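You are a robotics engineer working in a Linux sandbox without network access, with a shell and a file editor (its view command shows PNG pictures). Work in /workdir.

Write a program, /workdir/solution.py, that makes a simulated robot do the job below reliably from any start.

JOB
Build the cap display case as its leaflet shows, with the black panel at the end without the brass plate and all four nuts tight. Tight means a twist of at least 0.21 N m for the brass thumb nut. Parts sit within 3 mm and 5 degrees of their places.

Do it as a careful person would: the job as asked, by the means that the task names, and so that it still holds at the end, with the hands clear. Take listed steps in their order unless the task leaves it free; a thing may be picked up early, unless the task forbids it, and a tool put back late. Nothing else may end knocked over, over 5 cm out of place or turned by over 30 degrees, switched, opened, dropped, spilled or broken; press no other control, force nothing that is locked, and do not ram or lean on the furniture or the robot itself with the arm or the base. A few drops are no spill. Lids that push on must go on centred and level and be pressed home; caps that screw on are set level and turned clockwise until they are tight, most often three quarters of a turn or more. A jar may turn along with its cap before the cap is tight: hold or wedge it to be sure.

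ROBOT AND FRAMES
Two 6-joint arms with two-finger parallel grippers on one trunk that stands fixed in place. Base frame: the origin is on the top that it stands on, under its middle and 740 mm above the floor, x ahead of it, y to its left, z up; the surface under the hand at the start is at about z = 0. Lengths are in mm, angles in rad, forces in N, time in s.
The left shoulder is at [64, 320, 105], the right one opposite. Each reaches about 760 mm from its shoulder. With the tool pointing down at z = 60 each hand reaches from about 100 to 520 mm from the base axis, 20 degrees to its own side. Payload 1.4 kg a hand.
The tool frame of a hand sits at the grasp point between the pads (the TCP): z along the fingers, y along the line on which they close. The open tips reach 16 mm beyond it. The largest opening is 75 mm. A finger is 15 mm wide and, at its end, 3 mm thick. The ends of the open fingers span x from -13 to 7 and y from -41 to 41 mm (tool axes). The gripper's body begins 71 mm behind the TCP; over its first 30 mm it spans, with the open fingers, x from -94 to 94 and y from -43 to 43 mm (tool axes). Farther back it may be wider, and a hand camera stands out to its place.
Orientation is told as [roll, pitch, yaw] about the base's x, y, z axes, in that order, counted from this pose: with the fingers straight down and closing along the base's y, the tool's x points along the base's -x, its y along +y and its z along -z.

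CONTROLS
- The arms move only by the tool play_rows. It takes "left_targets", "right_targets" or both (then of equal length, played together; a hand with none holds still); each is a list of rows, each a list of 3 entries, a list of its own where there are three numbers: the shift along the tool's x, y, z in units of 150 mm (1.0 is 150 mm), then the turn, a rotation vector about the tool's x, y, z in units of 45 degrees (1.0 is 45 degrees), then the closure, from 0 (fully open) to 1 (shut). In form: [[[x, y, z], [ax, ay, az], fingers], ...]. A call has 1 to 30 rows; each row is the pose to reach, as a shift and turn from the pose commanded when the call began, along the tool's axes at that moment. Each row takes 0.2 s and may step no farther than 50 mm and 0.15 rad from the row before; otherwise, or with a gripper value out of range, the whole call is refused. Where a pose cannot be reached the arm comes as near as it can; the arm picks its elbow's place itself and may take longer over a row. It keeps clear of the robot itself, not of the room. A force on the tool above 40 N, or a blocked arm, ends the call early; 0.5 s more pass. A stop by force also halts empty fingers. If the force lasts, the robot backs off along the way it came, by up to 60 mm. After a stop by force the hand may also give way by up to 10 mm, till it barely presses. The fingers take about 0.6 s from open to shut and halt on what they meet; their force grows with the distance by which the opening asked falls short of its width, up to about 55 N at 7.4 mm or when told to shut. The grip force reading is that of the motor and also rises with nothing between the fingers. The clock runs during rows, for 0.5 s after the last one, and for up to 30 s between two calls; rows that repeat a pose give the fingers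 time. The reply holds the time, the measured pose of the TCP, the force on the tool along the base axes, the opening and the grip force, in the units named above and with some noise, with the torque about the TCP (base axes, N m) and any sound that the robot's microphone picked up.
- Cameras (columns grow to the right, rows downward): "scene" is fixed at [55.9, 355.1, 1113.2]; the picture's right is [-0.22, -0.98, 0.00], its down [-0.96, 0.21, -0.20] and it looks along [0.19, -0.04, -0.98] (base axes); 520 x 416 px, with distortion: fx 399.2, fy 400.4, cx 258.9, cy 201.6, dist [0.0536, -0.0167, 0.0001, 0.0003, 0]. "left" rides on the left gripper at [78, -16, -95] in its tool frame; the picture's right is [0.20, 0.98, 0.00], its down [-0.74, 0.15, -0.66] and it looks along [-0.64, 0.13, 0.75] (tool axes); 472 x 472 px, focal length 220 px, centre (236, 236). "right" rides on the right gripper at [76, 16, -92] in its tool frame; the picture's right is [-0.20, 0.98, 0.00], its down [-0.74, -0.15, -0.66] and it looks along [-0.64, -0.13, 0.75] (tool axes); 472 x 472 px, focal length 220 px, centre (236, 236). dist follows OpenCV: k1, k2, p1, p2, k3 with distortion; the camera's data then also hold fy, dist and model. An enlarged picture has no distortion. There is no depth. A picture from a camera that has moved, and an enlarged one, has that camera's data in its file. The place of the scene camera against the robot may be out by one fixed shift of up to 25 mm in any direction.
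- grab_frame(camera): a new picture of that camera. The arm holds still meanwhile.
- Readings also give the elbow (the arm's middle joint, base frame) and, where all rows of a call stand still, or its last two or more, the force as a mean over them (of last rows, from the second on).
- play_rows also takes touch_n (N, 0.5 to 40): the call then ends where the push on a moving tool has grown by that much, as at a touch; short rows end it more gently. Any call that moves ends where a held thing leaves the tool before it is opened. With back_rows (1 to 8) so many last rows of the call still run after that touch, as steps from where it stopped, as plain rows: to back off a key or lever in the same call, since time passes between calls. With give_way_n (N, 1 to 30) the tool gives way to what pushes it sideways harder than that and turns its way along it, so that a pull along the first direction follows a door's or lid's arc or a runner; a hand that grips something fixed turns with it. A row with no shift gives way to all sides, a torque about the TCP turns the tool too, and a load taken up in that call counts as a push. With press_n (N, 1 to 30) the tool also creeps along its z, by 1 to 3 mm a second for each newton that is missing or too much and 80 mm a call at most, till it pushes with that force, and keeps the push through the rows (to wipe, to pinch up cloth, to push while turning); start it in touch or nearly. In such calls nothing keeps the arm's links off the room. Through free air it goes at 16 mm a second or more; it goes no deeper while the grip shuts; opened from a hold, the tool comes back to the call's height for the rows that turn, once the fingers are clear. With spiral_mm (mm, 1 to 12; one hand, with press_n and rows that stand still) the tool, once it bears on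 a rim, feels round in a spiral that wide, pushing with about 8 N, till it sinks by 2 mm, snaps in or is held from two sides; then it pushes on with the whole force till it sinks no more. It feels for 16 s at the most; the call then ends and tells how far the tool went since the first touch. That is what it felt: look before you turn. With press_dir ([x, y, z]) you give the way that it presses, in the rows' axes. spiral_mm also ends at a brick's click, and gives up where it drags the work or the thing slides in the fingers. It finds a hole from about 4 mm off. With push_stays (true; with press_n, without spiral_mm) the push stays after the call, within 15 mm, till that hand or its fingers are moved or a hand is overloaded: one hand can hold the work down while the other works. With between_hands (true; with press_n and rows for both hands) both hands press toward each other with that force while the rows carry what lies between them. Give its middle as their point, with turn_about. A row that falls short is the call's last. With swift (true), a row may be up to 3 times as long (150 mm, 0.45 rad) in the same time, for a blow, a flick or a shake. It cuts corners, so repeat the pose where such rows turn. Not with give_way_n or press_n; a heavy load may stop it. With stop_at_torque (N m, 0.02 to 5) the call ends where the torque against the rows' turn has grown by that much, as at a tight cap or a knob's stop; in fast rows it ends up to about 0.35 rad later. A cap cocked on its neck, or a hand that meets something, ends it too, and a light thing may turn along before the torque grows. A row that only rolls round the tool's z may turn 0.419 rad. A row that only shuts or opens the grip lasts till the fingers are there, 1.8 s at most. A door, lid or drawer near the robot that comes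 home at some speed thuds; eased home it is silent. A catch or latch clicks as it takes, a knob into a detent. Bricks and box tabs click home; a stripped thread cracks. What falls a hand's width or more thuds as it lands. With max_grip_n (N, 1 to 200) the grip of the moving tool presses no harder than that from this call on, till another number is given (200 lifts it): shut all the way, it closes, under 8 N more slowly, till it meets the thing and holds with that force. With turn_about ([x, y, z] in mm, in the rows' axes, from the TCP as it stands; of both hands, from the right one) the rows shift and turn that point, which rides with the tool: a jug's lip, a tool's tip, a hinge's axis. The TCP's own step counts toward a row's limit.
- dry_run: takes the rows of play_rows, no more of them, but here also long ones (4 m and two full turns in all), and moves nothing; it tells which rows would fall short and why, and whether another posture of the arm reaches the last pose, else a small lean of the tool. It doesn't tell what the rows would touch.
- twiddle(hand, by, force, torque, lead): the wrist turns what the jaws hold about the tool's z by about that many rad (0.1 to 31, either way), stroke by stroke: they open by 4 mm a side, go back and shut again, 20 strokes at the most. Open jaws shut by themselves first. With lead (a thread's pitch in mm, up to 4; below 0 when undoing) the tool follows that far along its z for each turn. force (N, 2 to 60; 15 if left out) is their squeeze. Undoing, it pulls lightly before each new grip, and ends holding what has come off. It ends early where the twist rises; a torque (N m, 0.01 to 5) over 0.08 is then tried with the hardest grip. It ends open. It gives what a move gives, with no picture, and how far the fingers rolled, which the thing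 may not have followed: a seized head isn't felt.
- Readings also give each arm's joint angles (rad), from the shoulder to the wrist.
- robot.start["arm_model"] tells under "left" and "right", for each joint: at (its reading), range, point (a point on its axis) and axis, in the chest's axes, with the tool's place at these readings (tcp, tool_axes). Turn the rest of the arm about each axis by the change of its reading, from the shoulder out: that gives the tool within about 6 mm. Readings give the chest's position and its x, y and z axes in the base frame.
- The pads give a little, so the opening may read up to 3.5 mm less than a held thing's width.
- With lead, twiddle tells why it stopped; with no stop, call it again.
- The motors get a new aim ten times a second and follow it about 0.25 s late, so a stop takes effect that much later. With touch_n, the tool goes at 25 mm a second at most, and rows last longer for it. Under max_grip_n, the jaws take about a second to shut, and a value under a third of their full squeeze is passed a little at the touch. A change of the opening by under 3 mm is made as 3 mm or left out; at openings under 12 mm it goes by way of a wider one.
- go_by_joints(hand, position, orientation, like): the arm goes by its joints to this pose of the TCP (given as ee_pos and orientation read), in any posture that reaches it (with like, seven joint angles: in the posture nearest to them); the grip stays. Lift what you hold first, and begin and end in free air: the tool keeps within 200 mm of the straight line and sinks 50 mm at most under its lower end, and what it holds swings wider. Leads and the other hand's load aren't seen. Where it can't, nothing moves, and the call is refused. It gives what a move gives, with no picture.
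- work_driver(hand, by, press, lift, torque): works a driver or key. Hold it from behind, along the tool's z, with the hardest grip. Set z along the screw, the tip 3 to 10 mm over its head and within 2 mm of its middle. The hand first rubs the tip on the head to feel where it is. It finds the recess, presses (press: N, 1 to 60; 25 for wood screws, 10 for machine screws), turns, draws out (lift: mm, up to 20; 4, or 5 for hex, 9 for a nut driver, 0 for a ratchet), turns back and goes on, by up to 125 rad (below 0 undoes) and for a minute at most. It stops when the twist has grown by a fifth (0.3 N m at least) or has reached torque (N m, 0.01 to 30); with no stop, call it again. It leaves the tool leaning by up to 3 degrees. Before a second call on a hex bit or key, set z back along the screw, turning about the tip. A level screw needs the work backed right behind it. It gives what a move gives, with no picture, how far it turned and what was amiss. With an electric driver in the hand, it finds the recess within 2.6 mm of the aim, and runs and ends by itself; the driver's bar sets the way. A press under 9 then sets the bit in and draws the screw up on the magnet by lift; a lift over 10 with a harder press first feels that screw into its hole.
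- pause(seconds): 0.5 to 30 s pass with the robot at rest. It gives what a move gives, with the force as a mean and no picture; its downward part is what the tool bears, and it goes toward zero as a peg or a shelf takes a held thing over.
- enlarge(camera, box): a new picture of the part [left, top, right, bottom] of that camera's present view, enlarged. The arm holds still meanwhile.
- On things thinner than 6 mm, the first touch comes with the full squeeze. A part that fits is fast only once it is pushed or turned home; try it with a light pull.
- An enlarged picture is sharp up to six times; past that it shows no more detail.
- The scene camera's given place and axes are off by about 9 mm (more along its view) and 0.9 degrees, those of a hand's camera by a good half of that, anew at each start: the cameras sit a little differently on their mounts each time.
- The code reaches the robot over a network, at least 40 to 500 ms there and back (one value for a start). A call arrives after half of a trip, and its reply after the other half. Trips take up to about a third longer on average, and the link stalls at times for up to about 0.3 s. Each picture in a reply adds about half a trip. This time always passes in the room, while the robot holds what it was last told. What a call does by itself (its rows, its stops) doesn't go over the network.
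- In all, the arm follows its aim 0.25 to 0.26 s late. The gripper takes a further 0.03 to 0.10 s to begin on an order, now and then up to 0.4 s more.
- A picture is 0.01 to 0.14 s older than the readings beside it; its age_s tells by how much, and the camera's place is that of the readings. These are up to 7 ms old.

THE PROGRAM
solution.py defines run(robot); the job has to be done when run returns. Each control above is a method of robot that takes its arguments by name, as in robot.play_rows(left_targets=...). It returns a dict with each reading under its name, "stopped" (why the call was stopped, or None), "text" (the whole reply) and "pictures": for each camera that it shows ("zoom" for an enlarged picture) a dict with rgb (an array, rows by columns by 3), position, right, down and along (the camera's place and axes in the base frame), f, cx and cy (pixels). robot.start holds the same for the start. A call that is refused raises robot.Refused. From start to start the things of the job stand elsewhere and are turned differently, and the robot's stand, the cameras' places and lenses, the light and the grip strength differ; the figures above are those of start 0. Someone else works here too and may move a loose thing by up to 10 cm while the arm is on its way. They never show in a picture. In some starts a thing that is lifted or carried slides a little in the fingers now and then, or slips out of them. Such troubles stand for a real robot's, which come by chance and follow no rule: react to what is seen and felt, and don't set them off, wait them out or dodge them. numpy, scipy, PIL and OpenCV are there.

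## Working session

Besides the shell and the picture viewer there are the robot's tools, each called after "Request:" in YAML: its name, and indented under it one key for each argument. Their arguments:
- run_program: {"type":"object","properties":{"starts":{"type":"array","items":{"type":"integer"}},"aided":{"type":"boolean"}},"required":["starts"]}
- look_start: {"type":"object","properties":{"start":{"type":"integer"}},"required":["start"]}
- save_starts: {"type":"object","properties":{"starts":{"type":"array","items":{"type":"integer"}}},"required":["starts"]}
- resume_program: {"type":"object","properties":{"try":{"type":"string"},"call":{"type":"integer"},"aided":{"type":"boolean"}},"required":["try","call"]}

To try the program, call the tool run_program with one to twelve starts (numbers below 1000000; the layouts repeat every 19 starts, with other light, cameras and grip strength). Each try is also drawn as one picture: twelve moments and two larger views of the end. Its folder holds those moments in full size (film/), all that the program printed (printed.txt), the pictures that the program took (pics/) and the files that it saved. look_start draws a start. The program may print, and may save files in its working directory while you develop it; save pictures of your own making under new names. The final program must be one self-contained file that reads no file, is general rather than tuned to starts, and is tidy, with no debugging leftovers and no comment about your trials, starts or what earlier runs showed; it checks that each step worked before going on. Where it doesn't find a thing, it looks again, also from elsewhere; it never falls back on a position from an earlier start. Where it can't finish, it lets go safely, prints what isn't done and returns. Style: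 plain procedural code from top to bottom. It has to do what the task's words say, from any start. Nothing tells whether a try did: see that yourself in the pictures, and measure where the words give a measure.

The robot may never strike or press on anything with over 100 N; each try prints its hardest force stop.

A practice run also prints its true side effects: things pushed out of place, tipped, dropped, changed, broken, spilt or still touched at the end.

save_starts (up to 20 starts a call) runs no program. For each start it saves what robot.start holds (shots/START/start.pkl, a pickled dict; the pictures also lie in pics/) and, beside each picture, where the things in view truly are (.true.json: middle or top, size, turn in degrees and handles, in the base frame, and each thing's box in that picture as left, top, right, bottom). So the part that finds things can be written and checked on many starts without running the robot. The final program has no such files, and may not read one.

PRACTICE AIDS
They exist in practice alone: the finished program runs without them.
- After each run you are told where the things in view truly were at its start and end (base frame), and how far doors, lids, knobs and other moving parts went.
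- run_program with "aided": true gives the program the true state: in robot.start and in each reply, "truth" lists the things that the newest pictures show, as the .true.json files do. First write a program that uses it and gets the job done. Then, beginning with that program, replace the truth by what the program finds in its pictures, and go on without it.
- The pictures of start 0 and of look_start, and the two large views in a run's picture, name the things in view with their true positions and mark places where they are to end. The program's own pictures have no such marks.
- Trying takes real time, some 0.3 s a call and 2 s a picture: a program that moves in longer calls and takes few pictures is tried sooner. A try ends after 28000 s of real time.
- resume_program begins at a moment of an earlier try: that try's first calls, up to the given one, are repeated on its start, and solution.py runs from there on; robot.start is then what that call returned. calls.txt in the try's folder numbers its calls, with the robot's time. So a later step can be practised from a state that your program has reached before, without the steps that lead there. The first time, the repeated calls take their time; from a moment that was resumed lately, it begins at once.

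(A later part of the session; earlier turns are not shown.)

```bash
cd /workdir; cat src/p3.py src/p4.py src/p5.py
```

```text
# ---------------------------------------------------------------- pictures and edges

def project(picture, points):
    """Array coordinates of points that are given in the camera's frame."""
    depth = np.maximum(points[..., 2:], 1.0)
    return picture['f'] * points[..., :2] / depth + [picture['cx'] - 0.5, picture['cy'] - 0.5]


def hand_shadow(arm, picture):
    """Marks the pixels of the whole picture that the hand itself covers."""
    mask = np.zeros(picture['rgb'].shape[:2], np.uint8)
    for part in hand_parts(arm['hand'], arm['width'])[:2]:
        spots = project(picture, apply(inv(arm['lens'] @ nudge(arm['fault'][12:])), part))
        cv2.fillConvexPoly(mask, cv2.convexHull(spots.astype(np.int32)), 1)
    mask[340:, 40:-40] = 1
    return cv2.dilate(mask, np.ones((9, 9) if arm['fault'].any() else (27, 27))) > 0


def new_shot(arm, pictures):
    take_reading(arm, camera_pose(pictures[0]) @ inv(arm['lens']))
    return dict(pictures=pictures, q=arm['q'], eye=lens_at(arm, arm['q']), hidden=hand_shadow(arm, pictures[0]))


def shoot(arm, close_ups=()):
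    """Takes a picture, and an enlarged one round each set of points in close_ups."""
    robot, hand = arm['robot'], arm['hand']
    whole = robot.grab_frame(camera=hand)['pictures'][hand]
    shot = new_shot(arm, [whole])
    size = whole['rgb'].shape[0]
    for points in close_ups:
        seen = apply(inv(shot['eye']), points)
        spots = np.clip(project(whole, seen), 0, size)
        half = int(np.clip(np.ptp(spots, axis=0).max() / 2 + 12, size / 10, size / 3))
        u, v = np.clip((spots.min(0) + spots.max(0)) / 2, half, size - half).astype(int).tolist()
        if in_sight(shot, seen).any():
            box = [u - half, v - half, u + half, v + half]
            shot['pictures'].append(robot.enlarge(camera=hand, box=box)['pictures']['zoom'])
    return shot


def in_sight(shot, seen, picture=None):
    """Which points, given in the camera's frame, lie in the picture and are not behind the hand."""
    picture, last = picture or shot['pictures'][0], np.array(shot['hidden'].shape[::-1]) - 1
    spots = project(picture, seen)
    u, v = np.moveaxis(np.clip(project(shot['pictures'][0], seen), 0, last).astype(int), -1, 0)
    return (seen[..., 2] > 20) & ((spots > 3) & (spots < last - 3)).all(-1) & ~shot['hidden'][v, u]


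def chain(points, closed=True):
    points = np.array(points, float)
    return list(zip(points, np.roll(points, -1, 0)))[:None if closed else -1]


def rectangle(half_x, half_y, z, middle=(0, 0)):
    return chain([(middle[0] + x * half_x, middle[1] + y * half_y, z) for x, y in ((1, 1), (-1, 1), (-1, -1), (1, -1))])


def dots(lines, gap):
    """Points along the lines, with the lines' directions."""
    points, ways = [np.zeros((0, 3))], [np.zeros((0, 3))]
    for start, end in lines:
        count = int(np.clip(norm(end - start) / gap, 2, 40))
        points.append(start + np.linspace(0.5, count - 0.5, count)[:, None] / count * (end - start))
        ways.append(np.tile(end - start, (count, 1)))
    return np.vstack(points), np.vstack(ways)


def shape(lines=(), gap=3.0, turned=(), solids=()):
    """A thing's edges: straight lines; bodies turned about z, as (x, y, outline of radius and height,
    whether its creases show); and boxes (lowest and highest corner) that hide what is behind them."""
    return dict(straight=dots(lines, gap), turned=list(turned), solids=np.array(solids, float).reshape(-1, 2, 3))


def turned_edges(x, y, outline, creases, eye):
    """The rims and the silhouette of a turned body, seen from eye."""
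    outline, eye = np.array(outline, float), eye - [x, y, 0]
    far, bearing = norm(eye[:2]), np.arctan2(eye[1], eye[0])
    radius, z = outline[:-1].T
    rise, spread = np.diff(outline[:, 1]), np.diff(outline[:, 0])
    limit = np.clip((radius + spread * (eye[2] - z) / np.maximum(rise, 1e-6)) / far, -1, 1)
    facing = np.arccos(limit)
    lines, points, ways = [], [], []
    for k in np.flatnonzero((abs(limit) < 1) & (rise > 2)):
        for angle in (bearing - facing[k], bearing + facing[k]):
            lines.append([np.array([x + r * np.cos(angle), y + r * np.sin(angle), h]) for r, h in outline[k:k + 2]])
    for k in range(1, len(facing)):
        r, h = outline[k]
        angles = np.linspace(-np.pi, np.pi, int(np.clip(4 * r, 16, 120)), endpoint=False) + 0.01
        below, above = abs(angles) < facing[k - 1], abs(angles) < facing[k]
        angles = bearing + angles[(below | above) if creases else (below ^ above)]
        points.append(np.c_[x + r * np.cos(angles), y + r * np.sin(angles), np.full(len(angles), h)])
        ways.append(np.c_[-np.sin(angles), np.cos(angles), 0 * angles])
    sides = dots(lines, min(radius.max() / 3, 3.0))
    return np.vstack(points + [sides[0]]), np.vstack(ways + [sides[1]])


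def visible_edges(model, eye):
    parts = [model['straight']] + [turned_edges(*body, eye) for body in model['turned']]
    points, ways = (np.vstack(part) for part in zip(*parts))
    rays = (eye - points)[:, None, None]
    cuts = (model['solids'] + [[0.3], [-0.3]] - points[:, None, None]) / np.where(abs(rays) < 1e-9, 1e-9, rays)
    enter, leave = cuts.min(2).max(2), cuts.max(2).min(2)
    free = ~((enter < leave) & (leave > 0) & (enter < 1)).any(1)
    return points[free], ways[free]


def find_edges(picture, seen, ways, reach):
    """Looks across each expected edge, reach pixels far.  Gives the planes through the camera in which
    the edges were found, scaled to pixels, and how clearly each was found (0 to 1)."""
    spots = project(picture, seen)
    along = ways[:, :2] - seen[:, :2] / seen[:, 2:] * ways[:, 2:]
    along /= norm(along)[:, None] + 1e-9
    across = np.c_[-along[:, 1], along[:, 0]]
    steps = np.arange(-np.ceil(reach.max()) - 2, np.ceil(reach.max()) + 2.1, 0.5)
    image, profile = picture['rgb'].astype(np.float32), 0
    for k in (-1.5, -0.5, 0.5, 1.5):
        grid = (spots[:, None] + steps[:, None] * across[:, None] + k * along[:, None]).astype(np.float32)
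        profile = profile + cv2.remap(image, grid, None, cv2.INTER_LINEAR, borderMode=cv2.BORDER_REPLICATE)
    profile /= profile.mean((1, 2), keepdims=True) / 2 + 2 * image.mean() + 20
    slope = ndimage.gaussian_filter1d(profile, 1.4, axis=1, order=1, mode='nearest')
    contrast = norm(slope @ np.array([[2 / 3, 6, 0], [2 / 3, -6, 4], [2 / 3, 0, -4]], np.float32))
    inner = contrast[:, 1:-1]
    peaks = (inner >= contrast[:, :-2]) & (inner > contrast[:, 2:]) & (abs(steps[1:-1]) < reach[:, None] + 0.5)
    score = peaks * np.minimum(inner, 0.15) * np.exp(-0.7 * (steps[1:-1] / reach[:, None]) ** 2)
    best, each = score.argmax(1) + 1, np.arange(len(seen))
    before, top, after = (contrast[each, best + k] for k in (-1, 0, 1))
    offset = steps[best] + np.clip(0.25 * (before - after) / np.minimum(before - 2 * top + after, -1e-9), -0.25, 0.25)
    found = seen[:, :2] / seen[:, 2:] * picture['f'] + offset[:, None] * across
    planes = np.c_[across * picture['f'], -(across * found).sum(1)]
    return planes, np.clip((top - 0.02) / 0.04, 0, 1) * (score.max(1) > 0)


def match_edges(shots, model, T, reach):
    """For each edge point of the model at T: the point, its plane in the world, mm per pixel, clearness."""
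    rows = [np.zeros((0, 9))]
    for shot in shots:
        to_camera = inv(shot['eye']) @ T
        points, ways = visible_edges(model, inv(to_camera)[:3, 3])
        seen = apply(to_camera, points)
        for picture in shot['pictures']:
            grain = np.maximum(seen[:, 2], 1) / picture['f']
            use = in_sight(shot, seen, picture) & (reach / grain < (90 if picture is shot['pictures'][0] else 45))
            if use.any():
                planes, clear = find_edges(picture, seen[use], ways[use] @ to_camera[:3, :3].T,
                                           np.maximum(reach / grain[use], 2.0))
                normals = planes @ shot['eye'][:3, :3].T / picture['f']
                rows.append(np.c_[points[use], normals, normals @ shot['eye'][:3, 3], grain[use], clear])
    return np.vstack(rows)


def fit(shots, model, guess, doubt, reaches, start=None):
    """Fits a thing's pose to its edges.  doubt is how far the guess may be out (turns and shifts in the
    thing's frame).  Gives the pose, the share of edge points that agree and the information matrix."""
    T, prior = guess if start is None else start, np.diag(1 / np.square(doubt))
    for reach in reaches:
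        rows = match_edges(shots, model, T, reach)
        points, normals, (level, grain, clear) = rows[:, :3], rows[:, 3:6], rows[:, 6:].T
        noise = np.hypot(0.45 * grain, 0.2 if len(shots) == 1 else 0.45)
        for width in (reach / 2, reach / 4, reach / 6, reach / 6):
            miss = (apply(T, points) * normals).sum(1) - level
            local = normals @ T[:3, :3]
            slopes = np.c_[np.cross(points, local), local]
            scale = np.maximum(noise, width)
            weight = 0.15 * clear / (scale ** 2 + miss ** 2)
            information = slopes.T @ (slopes * weight[:, None])
            pull = slopes.T @ (weight * miss) + prior @ six_of(inv(guess) @ T)
            T = T @ nudge(-np.linalg.solve(information + prior, pull))
    agree = (clear * (abs(miss) < 1.6 * noise)).sum() / (len(miss) + 10)
    return T, agree, information


def best_fit(shots, kind, guess, doubt, reaches):
    """The best of the fits that start from each of the kind's changes in turn, and its agreement."""
    T, agree, _ = fit(shots, kind['shape'], guess, doubt, reaches)
    for changes in kind['changes']:
        fits = [fit(shots, kind['shape'], guess, doubt, reaches[-4:], T @ change)[:2] for change in changes]
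        other, share = max(fits, key=lambda result: result[1])
        if share > agree + 0.02:
            T, agree = other, share
    return T, agree


def top_view(shots, tint, places):
    """A colour measure at a grid of places, averaged over the shots, and where it is known."""
    total, weights = 0, 1e-12
    for shot in shots:
        picture, seen = shot['pictures'][0], apply(inv(shot['eye']), places)
        image = np.log(cv2.GaussianBlur(picture['rgb'].astype(np.float32), (0, 0), 0.7) + 4) @ np.float32(tint)
        weight = in_sight(shot, seen) * np.maximum(shot['eye'][2, 3] - places[..., 2], 0) / norm(seen) ** 2
        total = total + weight * cv2.remap(image, project(picture, seen).astype(np.float32), None, cv2.INTER_LINEAR)
        weights = weights + weight
    return total / weights, weights > 1e-9


def likely_places(shots, kind, area, count):
    """The level poses where the kind's pattern shows best.  An area is x from, x to, y from, y to,
    the yaw that is most likely, and how much higher than at first the thing would stand there."""
    step, half, (yaw, level) = kind['step'], int(kind['size'] / kind['step']), area[4:]
    xs, ys = (np.arange(low - half * step, high + half * step + step, step) for low, high in (area[:2], area[2:4]))
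    places = np.dstack(np.broadcast_arrays(xs[:, None], ys, kind['height'] + level))
    view, known = top_view(shots, kind['tint'], places)
    if not known.any():
        return []
    view = np.float32(np.clip(view - np.median(view[known]), *kind['span']) * known)
    u, v = np.mgrid[-half:half + 1, -half:half + 1] * step
    scores = []
    for turn in yaw + kind['turns']:
        kernels = kind['pattern'](u * np.cos(turn) + v * np.sin(turn), v * np.cos(turn) - u * np.sin(turn))
        scores.append(np.min([cv2.matchTemplate(view, np.float32(k), cv2.TM_CCORR) for k in kernels], 0))
    best, turns, found = np.max(scores, 0), np.argmax(scores, 0), []
    i, j = np.indices(best.shape)
    while len(found) < count and best.max() > kind['least']:
        a, b = np.unravel_index(best.argmax(), best.shape)
        found.append(flat(xs[a + half], ys[b + half], yaw + kind['turns'][turns[a, b]], kind['rests'] + level))
        best[np.hypot(i - a, j - b) * step < kind['apart']] = -9
    return found


# ---------------------------------------------------------------- the kit

PLINTH_TOP, POST_TOP, ROD_TOP, PEG_OFFSET = 24.0, 144.0, 158.0, 35.0
POST_HEIGHT, PANEL_HEIGHT, LID_THICK, NUT_HEIGHT, THREAD_TURNS = 128.0, 119.0, 3.2, 14.0, 6.3
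NUT_SEAT = POST_TOP + LID_THICK
RODS = [(146.0, -98.0), (146.0, 98.0), (-146.0, -98.0), (-146.0, 98.0)]


def plinth_shape():
    lines = rectangle(164, 116, PLINTH_TOP) + rectangle(164, 116, 2.5)
    for rod in RODS:
        lines += rectangle(11.5, 11.5, PLINTH_TOP, rod)
    rods = [(*rod, [(2.6, 30), (2.6, 144), (2.9, 146), (2.9, 155)], False) for rod in RODS]
    return shape(lines, 4.0, rods, [[(-164, -116, -5), (164, 116, PLINTH_TOP)]])


def post_shape(gap):
    """The frame of a post, as of a panel, is at the middle of its top."""
    side = np.array([(11, -11, 0), (11, -2.3, 0), (6, -2.3, 0), (6, 2.3, 0), (11, 2.3, 0)])
    top = np.vstack([side @ rz(k * np.pi / 2).T for k in range(4)])
    outer, drop = top[abs(top).max(1) > 10], np.array([0, 0, POST_HEIGHT])
    lines = chain(top) + [(p, p - drop) for p in outer]
    lines += [(a - drop, b - drop) for a, b in chain(outer) if norm(a - b) > 6]
    return shape(lines, gap, [(0, 0, [(4.5, 0), (3.5, 0), (0, 0)], True)], [[(-11, -11, -POST_HEIGHT), (11, 11, 0)]])


def joined(base, part, place):
    """A shape with the straight edges and the boxes of another added at place."""
    (points, ways), (more_points, more_ways) = base['straight'], part['straight']
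    return dict(base, straight=(np.vstack([points, more_points + place]), np.vstack([ways, more_ways])),
                solids=np.vstack([base['solids'], part['solids'] + place]))


def frame_shape():
    """The dark border of the lid."""
    bars = [[(x - 4.7, -114, 0), (x + 4.7, 114, LID_THICK)] for x in (-157.1, 157.1)]
    bars += [[(-161.8, y - 4.7, 0), (161.8, y + 4.7, LID_THICK)] for y in (-109.3, 109.3)]
    return shape(rectangle(161.8, 114, LID_THICK) + rectangle(152.3, 104.5, LID_THICK), 4.0, solids=bars)


def panel_shape(length):
    lines = rectangle(length / 2, 1.55, 0) + rectangle(length / 2, 1.55, -PANEL_HEIGHT)
    lines += [(p, p - [0, 0, PANEL_HEIGHT]) for p in corners((-length / 2, length / 2), (-1.55, 1.55), (0,))]
    return shape(lines, 3.0, solids=[[(-length / 2, -1.55, -PANEL_HEIGHT), (length / 2, 1.55, 0)]])


def block_shape():
    dome = [(0, 0), (66.2, 0)] + [(66.2 * np.cos(a), 8 + 56.4 * np.sin(a)) for a in np.linspace(0, 1.35, 14)]
    return shape(turned=[(0, 0, dome, False), (0, 0, [(10.1, 66), (10.1, 81.6), (0, 81.6)], True)])


def lid_shape():
    lines = rectangle(161.8, 114, LID_THICK) + rectangle(161.8, 114, 0.2) + rectangle(152.3, 104.5, LID_THICK)
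    knob = (0, 0, [(0, 19), (13.3, 19), (13.3, 27.5), (0, 27.5)], False)
    return shape(lines, 4.0, [knob], [[(-161.8, -114, -3), (161.8, 114, LID_THICK)]])


def nut_shape():
    return shape(turned=[(0, 0, [(0, 3.9), (13.7, 3.9), (13.7, NUT_HEIGHT), (3.1, NUT_HEIGHT), (0, NUT_HEIGHT)], True)])


def even(zone):
    return zone / max(zone.sum(), 1)


def ring(x, y, inner, outer):
    return even((np.hypot(x, y) >= inner) & (np.hypot(x, y) < outer))


def band(x, y, half_x, half_y, inner, outer):
    beyond = np.maximum(abs(x) - half_x, abs(y) - half_y)
    return even((beyond >= inner) & (beyond < outer))


def plinth_pattern(x, y):
    return [band(x, y, 164, 116, -25, 0) - band(x, y, 164, 116, 0, 25)]


def lid_pattern(x, y):
    return [band(x, y, 162, 114, -9, 0) - (band(x, y, 162, 114, 2, 10) + band(x, y, 162, 114, -20, -11)) / 2]


def nut_pattern(x, y):
    return [ring(x, y, 0, 13) - ring(x, y, 17, 26)]


def block_pattern(x, y):
    return [ring(x, y, 0, 60) - 0.4 * ring(x, y, 70, 95)]


def post_pattern(x, y):
    top = even((np.maximum(abs(x), abs(y)) < 10.5) & (np.minimum(abs(x), abs(y)) > 3.3))
    return [top - 0.6 * ring(x, y, 0, 3.2) - 0.4 * band(x, y, 0, 0, 12, 17)]


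def panel_pattern(length):
    def pattern(x, y):
        line, beside = abs(y) < 1.6, (abs(y) > 3.5) & (abs(y) < 8)

        def stripe(start, end):
            part = (x > start) & (x < end)
            return even(line & part) - even(beside & part)
        end = length / 2
        return [stripe(0, end) / 2 + stripe(end - 25, end) / 2 - stripe(end, end + 20) * 0.7,
                stripe(-end, 0) / 2 + stripe(-end, 25 - end) / 2 - stripe(-end - 20, -end) * 0.7]
    return pattern


def grasps(spots, tilts, headings):
    """Poses of the tool in a thing's frame, with the middle of the pads at each of the spots."""
    return [pointing(spot, tilt * DEG, heading * DEG) @ shift(*-PADS)
            for spot in spots for tilt in tilts for heading in headings]


def nut_grasp(tilt, heading):
    return pointing((0, 0, 11 + tilt / DEG / 10), tilt, heading) @ shift(*-PADS)


def panel_kind(name, length, dark):
    half = length / 2
    leans = [pose(rx(angle * DEG)) for angle in (-6, -4, -2, 2, 4, 6)]
    shifts = [shift(x, 0, 0) for x in range(-40, 41, 5) if x]
    return dict(name=name, shape=panel_shape(length), box=corners((-half, 0, half), (-2, 2), (-PANEL_HEIGHT, 0)),
                tops=corners(np.linspace(-half, half, 24), (0,), (0,)), dark=dark,
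                pattern=panel_pattern(length), tint=(-2, 0 if dark else 2, 0.7), span=(-1, 1.5), height=127.0,
                size=half + 22, step=1.5, turns=np.arange(-20, 20.1, 1) * DEG, least=0.05, apart=25,
                rests=127.0, levels=(0, 16), border=-50, sure=0.58, lean=(0.06, 0.003), changes=[leans, shifts] * 2,
                width=3.1, opening=24, fold=2, weight=length / 230,
                grasps=grasps(corners((-40, -20, 0, 20, 40), (0,), (-16, -26)), range(24, 57, 4), (0, 180)))


# A kind of part is described by:
#   shape, box, tops       its edges, the corners round it, and its highest points
#   pattern ... apart      how it shows from above (see likely_places)
#   rests, levels, border  its height at first, how much higher it may come to stand, and the y beyond which
#                          the left hand looks for it
#   sure, lean, changes    the agreement that proves a fit, how far it may lean, and further starts for a fit
#   width ... grasps       how it is held, with the order of its symmetry about z
LATTICE = [shift(*step) for step in corners((-2.5, 0, 2.5), (-2.5, 0, 2.5), (0,)) if step.any()]
PLINTH = dict(name='plinth', shape=plinth_shape(), box=corners((-164, 0, 164), (-116, 116), (PLINTH_TOP, 90)),
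              tops=np.array([(*rod, ROD_TOP) for rod in RODS]),
              pattern=plinth_pattern, tint=(1, -1.55, 0.55), span=(-0.15, 0.2), height=15.0,
              size=230, step=4, turns=np.arange(-36, 37, 2) * DEG, least=0.03, apart=50,
              rests=0.0, levels=(0,), border=-50, sure=0.45, lean=(0.002, 0.002), changes=[LATTICE])
LID = dict(name='lid', shape=lid_shape(), box=corners((-162, 0, 162), (-114, 114), (0, 20)),
           tops=corners((-9, 9), (-9, 9), (27.5,)),
           pattern=lid_pattern, tint=(-0.6, -0.4, 0), span=(-0.3, 1), height=3.0,
           size=215, step=3, turns=np.arange(-40, 41, 1.5) * DEG, least=0.1, apart=30,
           rests=0.0, levels=(0, POST_TOP, ROD_TOP), border=200, sure=0.55, lean=(0.002, 0.002), changes=[],
           width=26.6, opening=50, fold=2, weight=5.0, grasps=grasps([(0, 0, 22)], range(0, 46, 5), range(0, 360, 15)))
NUT = dict(name='nut', shape=nut_shape(), box=corners((-14, 14), (-14, 14), (0, NUT_HEIGHT)),
           tops=corners((-9, 9), (-9, 9), (NUT_HEIGHT,)),
           pattern=nut_pattern, tint=(0, 1, -1), span=(-0.1, 0.8), height=9.0,
           size=28, step=2, turns=np.zeros(1), least=0.15, apart=24,
           rests=0.0, levels=(0, NUT_SEAT, PLINTH_TOP), border=200, sure=0.6, lean=(0.002, 0.002),
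           changes=[[up(3), up(6)]], width=27.2, opening=42, fold=24, weight=0.6,
           grasps=[nut_grasp(tilt * DEG, heading * DEG) for tilt in range(0, 41, 5) for heading in range(0, 360, 15)])
BLOCK = dict(name='cap block', shape=block_shape(), box=corners((-66, 66), (-66, 66), (0, 82)),
             tops=np.vstack([corners((-7, 7), (-7, 7), (82,)), corners((-35, 35), (-35, 35), (46,))]),
             pattern=block_pattern, tint=(1, -0.2, -0.8), span=(-0.3, 0.8), height=28.0,
             size=98, step=4, turns=np.zeros(1), least=0.02, apart=40,
             rests=0.0, levels=(0, PLINTH_TOP), border=-50, sure=0.46, lean=(0.002, 0.002), changes=[],
             width=20.2, opening=44, fold=24, weight=1.5,
             grasps=grasps([(0, 0, 78)], range(10, 61, 5), range(0, 360, 15)))
POST = dict(name='post', shape=post_shape(0.7), box=corners((-11, 11), (-11, 11), (-POST_HEIGHT, 0)),
            tops=corners((-11, 0, 11), (-11, 0, 11), (0,)),
            pattern=post_pattern, tint=(0, 0, 1), span=(-1.5, 1), height=140.0,
            size=25, step=1.25, turns=np.arange(-45, 45, 7.5) * DEG, least=0.15, apart=25,
            rests=140.0, levels=(0, -12, 12), border=-50, sure=0.48, lean=(0.01, 0.01), changes=[],
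            width=22.0, opening=42, fold=4, weight=0.8,
            grasps=grasps([(0, 0, -20), (0, 0, -32), (0, 0, -44)], range(24, 57, 3), range(0, 360, 90)))
SHORT = panel_kind('short panel', 182.0, False)
BLACK = panel_kind('black panel', 182.0, True)
LONG = panel_kind('long panel', 278.0, False)


# ---------------------------------------------------------------- calibrating

def plinth_outline(shot, guess):
    """A picture that shows nothing but the plinth's red-brown patch, and the edges that bound it."""
    picture, eye = shot['pictures'][0], inv(guess)[:3, 3]
    redness = np.log(cv2.GaussianBlur(picture['rgb'].astype(np.float32), (0, 0), 1.6) + 4) @ np.float32(PLINTH['tint'])
    inside = apply(guess, corners(np.linspace(-150, 150, 21), np.linspace(-105, 105, 15), (PLINTH_TOP,)))
    u, v = project(picture, inside[in_sight(shot, inside)]).astype(int).T
    grey = np.full(redness.shape, 20.0)
    if len(u):
        red = redness > np.percentile(redness[v, u], 75) - 0.095
        patches = ndimage.label(ndimage.binary_opening(red & ~shot['hidden'], np.ones((5, 5))))[0]
        chosen = 1 + np.bincount(patches[v, u], minlength=2)[1:].argmax()
        grey += 100 * ndimage.binary_fill_holes(patches == chosen)
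    lines = [(a, b) if np.cross(b - a, eye - a)[2] > 0 else (a * [1, 1, 0.1], b * [1, 1, 0.1])
             for a, b in rectangle(164, 116, PLINTH_TOP)]
    return [dict(picture, rgb=np.dstack([grey] * 3))], shape(lines, 5.0)


def sighting(shot, guess, reach):
    """The plinth's pose in the camera's frame from one shot: its inverse, the matrix that weighs a miss
    against it, and the share of edge points that agree."""
    pictures, model = plinth_outline(shot, guess) if reach > 8 else (shot['pictures'], PLINTH['shape'])
    view = dict(shot, eye=np.eye(4), pictures=pictures)
    T, agree, information = fit([view], model, guess, [0.1] * 3 + [30] * 3, (reach, reach * 0.6))
    lever = np.block([[np.eye(3), np.zeros((3, 3))], [np.cross(np.eye(3), inv(T)[:3, 3]), np.eye(3)]])
    wobble = lever @ np.diag([1e-6] * 3 + [0.16] * 3) @ lever.T * (reach / 2) ** 2
    spread = np.linalg.inv(information + np.diag([1.0] * 3 + [1e-5] * 3)) + wobble
    return inv(T), np.linalg.inv(np.linalg.cholesky((spread + spread.T) / 2)), agree


def calibrate(arm, shots, case):
    """Finds the errors of the arm's stand, joints and camera mount from pictures of the plinth.
    Gives the plinth's pose as this arm sees it, or None where the pictures don't agree with each other."""
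    values = np.zeros(21)
    doubt = np.r_[0.02, 0.02, 1e-5, 1e-3, 1e-3, 8, 1e-5, [0.04] * 5, [0.01] * 3, 5, 5, 9, 100, 100, 0.2]

    def plinth_seen(x, shot):
        return inv(lens_at(arm, shot['q'], x[:18])) @ case @ flat(*x[18:])

    def misses(x):
        return np.concatenate([root @ six_of(back @ plinth_seen(x, shot)) for shot, (back, root, _) in zip(shots, sightings)])

    for reach in (80, 60, 45, 30, 20, 14, 9, 7, 5, 3.5, 2, 2):
        sightings = [sighting(shot, plinth_seen(values, shot), reach) for shot in shots]
        miss = misses(values)
        slopes = np.array([misses(values + 1e-3 * change) - miss for change in np.diag(doubt)]).T / 1e-3
        weight, step = np.ones(len(miss)), None
        for _ in range(8):
            step = -np.linalg.solve(slopes.T * weight @ slopes + np.eye(21), slopes.T @ (weight * miss) + values / doubt)
            weight = 1 / (1 + ((miss + slopes @ step) / 2) ** 2)
        values = values + step * doubt
    DEV['cal'] = (np.median([s[2] for s in sightings]), np.median(abs(misses(values))))
    if np.median([agree for _, _, agree in sightings]) < 0.7 or np.median(abs(misses(values))) > 1.2:
        return None
    arm['fault'] = values[:18]
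    return case @ flat(*values[18:])
```

```bash
cd /workdir; cat src/p6.py src/p7.py
```

```text
# ---------------------------------------------------------------- finding things

OTHER = {'left': 'right', 'right': 'left'}
PARKED = {'left': 1.2, 'right': -0.55}


def lookouts(arm):
    """Postures high over the table from which the hand's camera can look, and the world as seen from each."""
    postures, points, side = [], hand_points(arm), SIDE[arm['hand']]
    while len(postures) < 2500:
        reach, bearing, z, tilt, heading, roll = arm['dice'].uniform([130, -1.3, 190, 0.1, -1.0, -1.7],
                                                                     [420, 1.9, 340, 0.87, 1.0, 1.7])
        place = shoulder(arm['hand']) * [1, 1, 0] + rz(side * bearing) @ [reach, 0, z]
        T = pointing(place, tilt, side * bearing + heading, roll)
        hand = apply(T, points)
        inside = hand[:, 2].min() > ABOVE_ALL + 12 and hand[:, 0].max() < 470 and hand[:, 1].min() > -480
        if inside and norm(hand[:, :2]).min() > 110 and leeway(arm, T) > 0.11:
            postures.append(joints_for(arm, T))
    return np.array(postures), np.array([inv(lens_at(arm, q)) for q in postures])


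def viewpoints(arm, points, count, favour):
    """Postures that differ much from each other and together show the points, in a short order."""
    postures, eyes = arm['lookouts']
    seen = np.einsum('nij,pj->npi', eyes[:, :3, :3], points) + eyes[:, None, :3, 3]
    u, v = np.moveaxis(seen[..., :2] / np.maximum(seen[..., 2:], 1), -1, 0)
    worth = ((abs(u) < 0.97) & (v > -0.97) & (v < -0.08)) / (norm(seen) + 100)
    novelty, luck, chosen = np.ones(len(postures)), favour * arm['dice'].uniform(0.85, 1, len(postures)), []
    for _ in range(count):
        k = (worth.sum(1) * novelty * luck).argmax()
        worth = worth * np.where(worth[k] > 0, 0.6, 1)
        novelty = np.minimum(novelty, norm((postures - postures[k]) * [1.5, 2, 2, 2, 1, 0.6]) / 2)
        chosen.append(postures[k])
    order = [arm['aim']]
    while chosen:
        order.append(chosen.pop(norm(np.array(chosen) - order[-1]).argmin()))
    return order[1:]


def look_round(arm, points, count, close_ups=(), favour=1.0):
    rise(arm)
    shots = []
    for q in viewpoints(arm, points, count, favour):
        travel(arm, q, rest=2)
        shots.append(shoot(arm, close_ups))
    return shots


def portions(kind, T):
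    """The parts of a thing that get an enlarged picture each."""
    box = apply(T, kind['box'])
    return [box[:8], box[4:]] if len(box) > 8 else [box]


def stand_by(arm, T):
    """Brings the empty hand to a pose high over the table, unless it is there."""
    if abs(joints_for(arm, T) - arm['aim']).max() > 1e-6:
        rise(arm)
        travel(arm, joints_for(arm, T))


def park(arm, bearing=None):
    """Puts the hand out of the way, high up and to its own side."""
    bearing = PARKED[arm['hand']] if bearing is None else bearing
    stand_by(arm, pointing(shoulder(arm['hand']) + rz(bearing) @ [230, 0, 165], 0.55, bearing))


def alone(job, hand):
    """Gives an arm, with the other one out of its way."""
    park(job[OTHER[hand]])
    return job[hand]


def looker(job, kind, y):
    return alone(job, 'left' if y > kind['border'] else 'right')


def near(T, distance, level=0.0):
    """The area round a pose."""
    return T[0, 3] - distance, T[0, 3] + distance, T[1, 3] - distance, T[1, 3] + distance, yaw_of(T), level


def overview(job, kind, area):
    """Enlarged pictures from the scene camera that together show the area."""
    park(job['right'])
    park(job['left'], -0.7 if area[2] + area[3] > 700 else None)
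    robot, shots, reach = job['left']['robot'], [], kind['size']
    whole, eye = job['scene picture'], job['scene camera']
    xs, ys = (np.linspace(low - reach, high + reach, int((high - low + 2 * reach) / (220 * kind['step'])) + 2)
              for low, high in (area[:2], area[2:4]))
    for x, y in itertools.product(zip(xs, xs[1:]), zip(ys, ys[1:])):
        spots = project(whole, apply(inv(eye), corners(x, y, (kind['height'] + area[5],))))
        box = np.clip([spots.min(0) - 3, spots.max(0) + 3], 0, whole['rgb'].shape[1::-1]).astype(int)
        if (box[1] - box[0]).min() > 20:
            picture = robot.enlarge(camera='scene', box=box.ravel().tolist())['pictures']['zoom']
            shots.append(dict(pictures=[picture], eye=eye, hidden=np.zeros(picture['rgb'].shape[:2], bool)))
    keep('over_' + kind['name'].split()[0], shots)
    return shots


def candidates(job, kind, areas, count):
    """Places where a thing of this kind may be: first from above, then by a hand's camera from ever more sides."""
    for views, area in itertools.product((0, 8, 14), areas):
        if views:
            log('HAND SEARCH', kind['name'], views, np.array(area))
            spots = corners(np.linspace(*area[:2], 8), np.linspace(*area[2:4], 8), (kind['height'] + area[5],))
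            shots = look_round(looker(job, kind, np.mean(area[2:4])), spots, views)
        else:
            shots = overview(job, kind, area)
        if shots:
            yield from likely_places(shots, kind, area, count)


def brightness(shots, points):
    """The median of the green light at the points, relative to each picture as a whole."""
    values = []
    for shot in shots:
        seen, level = apply(inv(shot['eye']), points), np.median(shot['pictures'][0]['rgb'][..., 1])
        for picture in shot['pictures'][1:]:
            u, v = np.round(project(picture, seen[in_sight(shot, seen, picture)])).astype(int).T
            values += list(picture['rgb'][v, u, 1] / level)
    return np.median(values) if values else np.nan


def locate(arm, kind, guess, height_doubt=0.5):
    """Looks closely at a thing that should be near guess.  Gives its pose, or None."""
    shots = look_round(arm, apply(guess, np.vstack([kind['box'], kind['tops']])), 3, portions(kind, guess))
    reaches = (12, 8, 5, 3, 2, 1.5) if kind['step'] > 2 else (6, 4, 3, 2, 1.5)
    T, agree = best_fit(shots, kind, guess, [*kind['lean'], 0.1, 8, 8, height_doubt], reaches)
    check('locate', kind, T, agree, shots, guess)
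    if 'dark' in kind and kind['dark'] != (brightness(shots, apply(T, kind['tops'])) < 0.68):
        log('bright %.2f' % brightness(shots, apply(T, kind['tops'])))
        return None
    return T if agree > kind['sure'] else None


def search(job, kind, count, home, last, others=(), allowed=lambda T: True):
    """Finds the poses of so many things of a kind, apart from the others: where they were last, else round
    there on whatever they may have come to stand, else in the areas of home."""
    found = []

    def new(T):
        return allowed(T) and all(norm((T - other)[:2, 3]) > kind['apart'] for other in [*others, *found])

    def is_at(guess, height_doubt):
        T = locate(looker(job, kind, guess[1, 3]), kind, guess, height_doubt) if new(guess) else None
        if T is None or not new(T):
            return False
        found.append(T)
        return True

    missing = [T for T in last if not is_at(T, 2)]
    spots = [flat(*T[:2, 3], yaw_of(T), kind['rests'] + level) for T in missing for level in kind['levels']]
    areas = [near(T, 130, level) for T in missing for level in kind['levels']] + home
    guesses = itertools.chain(spots, candidates(job, kind, areas, count + 4))
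    while len(found) < count:
        guess = next(guesses, None)
        if guess is None:
            raise Trouble(f"the {kind['name']} is not to be seen")
        is_at(guess, 2 if last else 0.5)
    return found


# ---------------------------------------------------------------- choosing a grasp

def room(arm, T, tops):
    """How far the hand's camera and carriage stay from things that stand as high as tops."""
    side = SIDE[arm['hand']]
    balls = np.vstack([[(85, -17.5 * side, -103), (55, -8 * side, -120)], corners((-75, -10), (-32, 0, 32), (-75,))])
    gaps = apply(T, balls)[:, None] - tops
    gaps[..., 2] = np.maximum(gaps[..., 2], 0)
    return norm(gaps).min() - 20


def finger_room(T, opening, tops):
    """How far the open fingertips stay from things that stand higher than they are."""
    tips = apply(T, corners((-3,), (-opening / 2 - 2, opening / 2 + 2), (12,)))
    return norm((tips[:, None] - tops[tops[:, 2] > tips[0, 2]])[..., :2]).min(initial=99) - 9


def ease(arm, T, tops, drop):
    """How easily the hand stays at T and rises straight from there; negative where it can't."""
    return min(min(leeway(arm, up(part * drop) @ T) for part in (0, 0.5, 1)), (room(arm, T, tops) - 4) / 80, 0.3)


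def ease_of_taking(arm, kind, T, tops, lift):
    return min(ease(arm, T, tops, lift), finger_room(T, kind['opening'], tops) / 25)


def pivoted(T, angle):
    """The tool turned about the line on which its pads close, toward upright."""
    return T @ shift(*PADS) @ pose(ry(angle)) @ shift(*-PADS)


def ease_of_putting(arm, kind, T, tops, drop):
    """The ease of coming down to T, and the angle by which the hand has to pivot on a post meanwhile."""
    best = ease(arm, T, tops, drop), 0.0
    if kind is POST and best[0] < 0.05:
        for angle in (16 * DEG, 24 * DEG, 32 * DEG):
            both = min(ease(arm, up(drop / 2) @ T, tops, drop / 2), ease(arm, pivoted(T, angle), tops, drop / 2))
            best = max(best, (both - 0.01, angle))
    return best


def choose_grasp(arm, kind, place, seat, tops, lift, drop):
    """The best way to take a thing from place and put it at seat: its ease, the grasp, and the seat turned
    by the thing's symmetry.  The hand rises straight by lift at the one and comes down by drop at the other."""
    best = -9, None, None
    for grasp in kind['grasps']:
        x, y, z = apply(grasp, PADS)
        price = 0.06 * np.arccos(-grasp[2, 2]) + np.hypot(x, y) / 2000 + (z - kind['box'][:, 2].max()) / 800
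        taking = ease_of_taking(arm, kind, place @ grasp, tops, lift) - price
        for k in range(kind['fold'] if taking > best[0] else 0):
            turned = seat @ flat(0, 0, 2 * np.pi * k / kind['fold'])
            putting = ease_of_putting(arm, kind, turned @ grasp, tops, drop)[0] - price
            worth = min(taking, putting) + 0.02 * (max(taking, putting) - 0.3)
            if worth > best[0]:
                best = worth, grasp, turned
    return best
```

```bash
cd /workdir; cat src/p8.py
```

```text
# ---------------------------------------------------------------- taking and putting

def tops_but(job, thing):
    return np.vstack([apply(other['pose'], other['kind']['tops']) for other in job['things'] if other is not thing])


def close_in(arm, goal):
    """Comes down the last stretch with open fingers."""
    glide(arm, up(14) @ goal, 10, rest=1)
    trim(arm)
    settle(arm, goal, 1.2)


def hover(arm, thing, grasp, opening):
    """Brings the open hand over a thing for a last look that it is still there."""
    kind = thing['kind']
    set_grip(arm, opening)
    go_to(arm, up(45) @ thing['pose'] @ grasp)
    shot = shoot(arm, portions(kind, thing['pose']))
    doubt = [*np.divide(kind['lean'], 6), 0.01, 1.2, 1.2, 0.2]
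    T, agree = best_fit([shot], dict(kind, changes=[LATTICE]), thing['pose'], doubt, (6, 4, 3, 2, 1.5))
    check('hover', kind, T, agree, [shot], thing['pose'])
    if agree < kind['sure'] - 0.15:
        raise Trouble(f"the {kind['name']} is no longer in its place")
    thing['pose'] = T


def holds(arm, width):
    return arm['grip'] == 1 and max(width - 4.5, 0.8) < arm['width'] < width + 2


def check_hold(arm, kind):
    if not holds(arm, kind['width']):
        log('WIDTH', arm['width'])
        raise Trouble(f"the {kind['name']} is not in the fingers")


def grip_thing(arm, thing, grasp):
    hover(arm, thing, grasp, thing['kind']['opening'])
    close_in(arm, thing['pose'] @ grasp)
    set_grip(arm, 0)
    log('gripped', arm['width'], six_of(inv(thing['pose'] @ grasp) @ tool_now(arm)) * [57, 57, 57, 1, 1, 1])
    check_hold(arm, thing['kind'])


def take(arm, thing, grasp):
    """Grips a thing and lifts it off."""
    kind = thing['kind']
    grip_thing(arm, thing, grasp)
    arm['thing'], arm['held'], arm['taken at'] = thing, inv(grasp), thing['pose'] @ grasp
    arm['bias'] = arm['bias'] + give(arm, arm['aim'], apply(arm['held'], kind['box'].mean(0)), [0, 0, kind['weight']])
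    glide(arm, up(30) @ arm['taken at'], 6, rest=1)
    log('lifted', (tool_now(arm) - tool_aim(arm))[:3, 3], arm['force'], arm['width'])
    check_hold(arm, kind)
    trim(arm)


def let_go(arm, opening):
    relax(arm)
    set_grip(arm, opening)
    arm['thing'] = None
    glide(arm, up(30) @ tool_aim(arm), 8)


def haul(arm, goal):
    """Pulls what the fingers hold along the table, leading the joints more and more till it follows."""
    for _ in range(30):
        left = (goal - tool_now(arm))[:2, 3]
        if norm(left) < 3.5:
            return
        if norm(arm['force']) > 28:
            break
        trim(arm, 1)
        arm['aim'] = arm['q']
        glide(arm, shift(*-left * max(1 - 18 / norm(left), 0), 0) @ goal, 8, rest=1)
    log('haul', left, tool_now(arm)[2, 3] - goal[2, 3], arm['bias'] * 1000, arm['force'], arm['torque'])
    raise Trouble('it does not slide')


def shot_at_case(job, arm, close_ups):
    """A shot whose camera's place is put right by where the case shows in it, and how well the case agrees."""
    shot, case = shoot(arm, close_ups), job['case']['pose']
    seen, agree = best_fit([shot], job['case']['kind'], case, [0.002] * 3 + [1.2] * 3, (5, 3, 2, 1.5))
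    check('case_' + arm['hand'], job['case']['kind'], seen, agree, [shot], case)
    return dict(shot, eye=case @ inv(seen) @ shot['eye']), agree


def fit_load(shots, kind, tool, held):
    """The pose of a held thing, which may have slid down or pivoted between the pads, and its agreement."""
    slides = [up(-z) for z in np.arange(0, min(np.ptp(kind['box'][:, 2]) / 3, 36), 4)]
    pivots = [inv(held) @ pivoted(np.eye(4), angle * DEG) @ held for angle in (-4, 4, -8, 8)]
    best, T, agree = tool @ held, None, -1
    for changes in slides, pivots:
        for guess in [best @ change for change in changes]:
            seen, share, _ = fit(shots, kind['shape'], guess, [0.02] * 3 + [2] * 3, (8, 5, 3, 2, 1.5))
            if share > agree + 0.015:
                best, T, agree = guess, seen, share
    return T, agree


def look_at_load(job, arm, targets):
    """Finds how the arm holds its load, as the hands' cameras show it against the case.
    A nut is too well hidden for the other hand's camera."""
    kind, guess = arm['thing']['kind'], tool_now(arm) @ arm['held']
    close_ups = [target + corners((-20, 20), (-20, 20), (-15, 25)) for target in targets] + portions(kind, guess)
    arms = [arm] if kind is NUT else [arm, job[OTHER[arm['hand']]]]
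    shots, case_agrees = zip(*[shot_at_case(job, each, close_ups) for each in arms])
    T, agree = fit_load(shots, kind, tool_now(arm), arm['held'])
    check('held', kind, T, agree, shots, guess, held=arm['held'])
    if len(arms) > 1 and max(case_agrees) < 0.3:
        raise Trouble('the plinth is no longer in its place')
    if agree < 0.35:
        raise Trouble(f"the {kind['name']} is not to be seen in the fingers")
    arm['held'] = inv(tool_now(arm)) @ T


def hold_over(arm, seat, height):
    """Holds the load still at a height over its seat."""
    go_to(arm, up(height + 4) @ seat @ inv(arm['held']))
    trim(arm)
    settle(arm, up(height) @ seat @ inv(arm['held']), 2)
    check_hold(arm, arm['thing']['kind'])


def bring_over(job, arm, seat, entry, tips):
    """Brings the load to just over entry, with a look at it from higher up and another from there.
    Gives the tool's pose with the load seated, and its tips in the tool's frame."""
    gaps = [gap for gap in range(14, 33, 2) if leeway(arm, up(entry + gap + 4) @ seat @ inv(arm['held'])) > 0.01]
    for gap in gaps[-1:] + [8]:
        hold_over(arm, seat, entry + gap)
        look_at_load(job, arm, apply(up(entry) @ seat, tips))
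    return seat @ inv(arm['held']), apply(arm['held'], tips)


def off_line(arm, seated, tips):
    """How far these points of the tool are, at the most, beside their places when the tool is at seated."""
    return norm((apply(tool_now(arm), tips) - apply(seated, tips))[:, :2]).max()


def height_over(arm, seated, tips):
    """How high these points of the tool are over their places when the tool is at seated."""
    return (apply(tool_now(arm), tips) - apply(seated, tips))[:, 2]


def displaced(seated, tips, moves):
    """The tool's pose seated, changed so that its points tips make these moves (as nearly as they can)."""
    points = apply(seated, tips)
    middle, moves = points.mean(0), np.broadcast_to(moves, points.shape)
    levers = np.vstack([np.cross(lever, np.eye(3)) for lever in points - middle])
    turn = np.linalg.lstsq(levers, (moves - moves.mean(0)).ravel(), rcond=None)[0]
    return shift(*middle + moves.mean(0)) @ pose(rot(turn)) @ shift(*-middle) @ seated


def stir(arm, seated, tips, radius):
    """Presses the held thing down lightly, moves it round in a circle and turns it to and fro."""
    level, middle = up(height_over(arm, seated, tips).mean() - 1.5) @ seated, apply(seated, tips).mean(0)
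    twist, path = radius / (norm(tips - tips.mean(0)).max() + 60), []
    for turn in np.linspace(0, 4 * np.pi, 26):
        part = min(turn / 2, 1, 2 * np.pi - turn / 2)
        move = flat(*(middle + rz(turn) @ [radius * part, 0, 0])[:2], part * twist * np.sin(1.5 * turn))
        path.append(joints_for(arm, move @ shift(*-middle[:2], 0) @ level))
    play(arm, path, give(arm, arm['q'], tips.mean(0), [0, 0, -3.5]))


def lower(arm, seated, tips, low, patience=5):
    """Lowers the held thing to at most low over its seat, stirring it where it stalls.  Tells whether it got there."""
    stalls = 0
    while True:
        height = height_over(arm, seated, tips).max()
        log('lower %.1f' % height, (apply(tool_now(arm), tips) - apply(seated, tips)).round(1).tolist()[:2], arm['force'], arm['width'])
        if off_line(arm, seated, tips) > 8:
            return False
        if height < low:
            return True
        glide(arm, up(max(height - 24, low - 6)) @ seated, 3 if height < low + 10 else 5, rest=1)
        if height_over(arm, seated, tips).max() > max(height - 1.5, low):
            stalls += 1
            if stalls > patience:
                return False
            log('STIR', stalls, height_over(arm, seated, tips))
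            stir(arm, seated, tips, 2 + stalls)


def feed(arm, seated, tips, entry, depth):
    """Lowers the load by depth onto the rod or peg that ends at entry; where it stalls, tries a little beside."""
    ahead = rz(yaw_of(seated @ pose(DOWN)))
    for aside in (-0.3, 0), (-1.8, 0), (1.2, 0), (-0.5, 1.3), (-0.5, -1.3), (-3.3, 0), (2.7, 0):
        beside = shift(*ahead @ [*aside, 0]) @ seated
        settle(arm, up(entry + 3) @ beside, 0.5 if len(tips) == 1 else 1, tips)
        if lower(arm, beside, tips, entry - depth, 1):
            return
        log('PECK', aside)
    raise Trouble('it does not go on')


def thread_panel(arm, seated, tips, entry):
    """Feeds a panel's far corner into its slot, and then the near one."""
    along = seated[:3, :3] @ (tips[0] - tips[1]) / norm(tips[0] - tips[1])
    axes = np.array([along, np.cross([0, 0, 1], along), [0, 0, 1]])

    def corners_now():
        return (apply(tool_now(arm), tips) - apply(seated, tips)) @ axes.T - [0, 0, entry]

    def held_at(ahead, sides, heights):
        return displaced(seated, tips, np.c_[[ahead] * 2, sides, np.add(heights, entry)] @ axes)

    def sweep(ahead, swings, heights):
        turns = np.linspace(0, 2 * np.pi, int(4 * max(swings)) + 5)
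        play(arm, [joints_for(arm, held_at(ahead, np.sin(turn) * np.array(swings), heights)) for turn in turns])

    def drops(corner, ahead, sides, heights):
        glide(arm, held_at(ahead, sides, heights), 3, rest=1)
        log('corner', corner, sides, corners_now().round(1).tolist(), arm['force'])
        if corners_now()[corner, 2] > -3.5:
            sweep(ahead, (5 - 5 * corner, 5), heights)
            log('swept', corners_now().round(1).tolist(), arm['force'])
        return corners_now()[corner, 2] < -3.5

    for ahead, side in (-1, 0), (-2, 0), (-3, 1.2), (-3, -1.2):
        settle(arm, held_at(ahead, (side, side), (3, 14)), 0.6, tips[:1])
        if drops(0, ahead, (side, side), (-8, 3)):
            break
    else:
        raise Trouble('the panel does not go into its far slot')
    for side in 0, 0, 1.2, -1.2:
        glide(arm, held_at(1, (0, side), (-9, 4)), 3)
        sweep(3.5, (2.5, 0), (-9, 4))
        ahead, far_side, _ = corners_now()[0]
        log('pushed', corners_now().round(1).tolist(), arm['force'])
        settle(arm, held_at(ahead, (far_side, side), (-9, 3)), 0.7, tips[1:])
        if drops(1, ahead + 2, (far_side, side), (-13, -8)):
            return
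    raise Trouble('the panel does not go into its near slot')


def thread(job, arm, seat, entry, tips):
    """Brings the load's tips onto their rods or into their slots, which begin at entry over the seat,
    and a low thing all the way down, a tall one half way."""
    seated, spots = bring_over(job, arm, seat, entry, tips)
    if len(tips) == 2:
        thread_panel(arm, seated, spots, entry)
    else:
        feed(arm, seated, spots, entry, 4.5)
    if not lower(arm, seated, spots, entry / 2 + 4 if entry > 50 else 4.5):
        raise Trouble('it does not go down')
    if entry > 50:
        look_at_load(job, arm, apply(up(entry) @ seat, tips))
        log('half way %.1f' % off_line(arm, seat @ inv(arm['held']), apply(arm['held'], tips)))
        if off_line(arm, seat @ inv(arm['held']), apply(arm['held'], tips)) > 6.5:
            raise Trouble('it has gone down beside its place')


def keep_trying(arm, action):
    """Does something with the load in the hand, again where it fails while the load is still there."""
    for left in 3, 2, 1, 0:
        try:
            return action()
        except Trouble as trouble:
            log('AGAIN', trouble)
            if not left or not holds(arm, arm['thing']['kind']['width']):
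                raise


def carry(job, arm, thing, seat, lift, entry, tips):
    """Takes a thing and puts it at seat.  Its points tips have to be threaded from entry over the seat on."""
    kind, tops = thing['kind'], tops_but(job, thing)
    worth, grasp, seat = choose_grasp(arm, kind, thing['pose'], seat, tops, lift, entry + 8)
    log('grasp', kind['name'], '%.2f tilt %.0f' % (worth, np.arccos(-grasp[2, 2]) / DEG), apply(grasp, PADS))
    take(arm, thing, grasp)
    tips = tips[np.argsort(-apply(arm['held'], tips)[:, 2])]
    keep_trying(arm, lambda: thread(job, arm, seat, entry, tips) if entry else hold_over(arm, seat, 8))
    thing['pose'], arm['thing'] = seat, None
    angle = ease_of_putting(arm, kind, seat @ inv(arm['held']), tops, entry + 8)[1]
    if angle:
        set_grip(arm, 0, 10)
        glide(arm, pivoted(tool_aim(arm), angle), 8, rest=2)
        set_grip(arm, 0)
        arm['held'] = inv(pivoted(inv(arm['held']), angle))
    down = lower(arm, seat @ inv(arm['held']), apply(arm['held'], tips), 4.5)
    log('DOWN' if down else 'NOT DOWN')
    let_go(arm, kind['opening'])


def set_again(job, arm, thing, seat, tips):
    """Takes a tall thing that is on its rod or in its slots already, turns it true and sets it down."""
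    kind, yaw = thing['kind'], yaw_of(thing['pose'])
    seat = flat(*seat[:2, 3], yaw - wrap(yaw - yaw_of(seat), 2 * np.pi / kind['fold']), seat[2, 3])
    grasp = choose_grasp(arm, dict(kind, fold=1), thing['pose'], seat, tops_but(job, thing), 30, 30)[1]
    take(arm, thing, grasp)
    glide(arm, up(30) @ seat @ grasp, 6, rest=1)
    thing['pose'], arm['thing'] = seat, None
    lower(arm, seat @ grasp, apply(inv(grasp), tips), 4.5)
    let_go(arm, kind['opening'])


def put_down(arm):
    """Sets what the hand still holds back where it was taken, as far down as it goes, and opens the hand.
    A thing that it has lost is taken to be under it."""
    thing = arm['thing']
    if thing and norm((tool_aim(arm) - arm['taken at'])[:2, 3]) > 12:
        if holds(arm, thing['kind']['width']):
            go_to(arm, up(60) @ arm['taken at'])
            trim(arm)
            settle(arm, up(55) @ arm['taken at'], 0.7)
        else:
            under = tool_now(arm) @ arm['held']
            thing['pose'] = flat(*under[:2, 3], yaw_of(under), thing['kind']['rests'])
    if thing and holds(arm, thing['kind']['width']):
        lower(arm, arm['taken at'], apply(arm['held'], [thing['kind']['box'].mean(0)]), 4.5)
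    if arm['grip'] == 1:
        let_go(arm, min(arm['width'] + 20, 75))
    rise(arm)


def confirm(job, arm, thing):
    """Checks in a picture, and if in doubt in more, that a thing sits where it was put."""
    kind, seat = thing['kind'], thing['pose']

    def in_place(T):
        return norm((inv(seat) @ T)[:3, 3] * [kind['width'] > 5, 1, 1]) < 4
    shot, _ = shot_at_case(job, arm, portions(kind, seat))
    T, agree, _ = fit([shot], kind['shape'], seat, [0.004] * 3 + [1.5] * 3, (4, 3, 2, 1.5))
    check('confirm', kind, T, agree, [shot], seat)
    if agree > kind['sure'] and in_place(T):
        return
    T = locate(arm, dict(kind, changes=[[up(z) for z in (4, 8, 12, 16)]]), seat, 8)
    if T is None or not in_place(T):
        thing['pose'] = seat if T is None else T
        raise Trouble(f"the {kind['name']} does not sit in its place")


# ---------------------------------------------------------------- screwing

def best_stroke(arm, seat, tops):
    """The tilt, and the first and last heading, with which the hand swings farthest round a rod."""
    headings = np.arctan2(*(seat[:3, 3] - shoulder(arm['hand']))[1::-1]) + np.arange(55, -56, -5) * DEG
    strokes = []
    for tilt in np.arange(15, 41, 5) * DEG:
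        easy = [ease(arm, seat @ nut_grasp(tilt, heading), tops, 20) > 0.06 for heading in headings]
        labels, count = ndimage.label(easy)
        strokes += [(tilt, *headings[labels == k + 1][[0, -1]]) for k in range(count)]
    if not strokes:
        raise Trouble('the rod is out of reach')
    return max(strokes, key=lambda stroke: stroke[1] - stroke[2] - 0.6 * stroke[0])


def swing(arm, nut_place, tilt, start, end):
    """Swings the hand round the nut's axis from one heading to another."""
    headings = np.linspace(start, end, int(abs(end - start) / 0.135) + 2)
    play(arm, [joints_for(arm, nut_place @ nut_grasp(tilt, heading)) for heading in [*headings[1:], end]])


def set_nut(job, arm, seat):
    """Sets the held nut on the tip of its rod and feels that the rod holds it sideways."""
    seated, tips = bring_over(job, arm, seat, ROD_TOP - seat[2, 3], np.zeros((1, 3)))
    feed(arm, seated, tips, ROD_TOP - seat[2, 3], 2.2)
    level, places = up(height_over(arm, seated, tips)[0]) @ seated, []
    for side in 7, -7, 0:
        glide(arm, level @ shift(0, side, 0), 4, rest=1)
        places.append(apply(tool_now(arm), tips)[0])
    log('captive', norm(places[0] - places[1]), np.array(places) - apply(seated, tips))
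    if norm(places[0] - places[1]) > 8:
        raise Trouble('the nut does not sit on its rod')


def screw_down(arm, seat, turns, tilt, heading, first, last):
    """Turns a nut down its rod, about so many turns: in whole strokes with a light grip, then bit by bit
    till the twist says that it is tight."""
    while turns > -THREAD_TURNS - 1:
        place, near_end = up(max(turns, 0)) @ seat, turns < 0.9
        set_grip(arm, 0, 200 if near_end else 15)
        check_hold(arm, NUT)
        headings = np.linspace(heading, last, int((heading - last) / (7 * DEG)) + 2 if near_end else 2)
        for start, end in zip(headings, headings[1:]):
            turns -= (start - end) / (2 * np.pi)
            swing(arm, place, tilt, start, end)
            log('twist %.2f' % turns, arm['torque'][2], arm['width'])
            if near_end and arm['torque'][2] > 0.46:
                return
        set_grip(arm, 38)
        swing(arm, place, tilt, last, first)
        trim(arm, 0.4)
        heading = first
    raise Trouble('the nut does not get tight')
```

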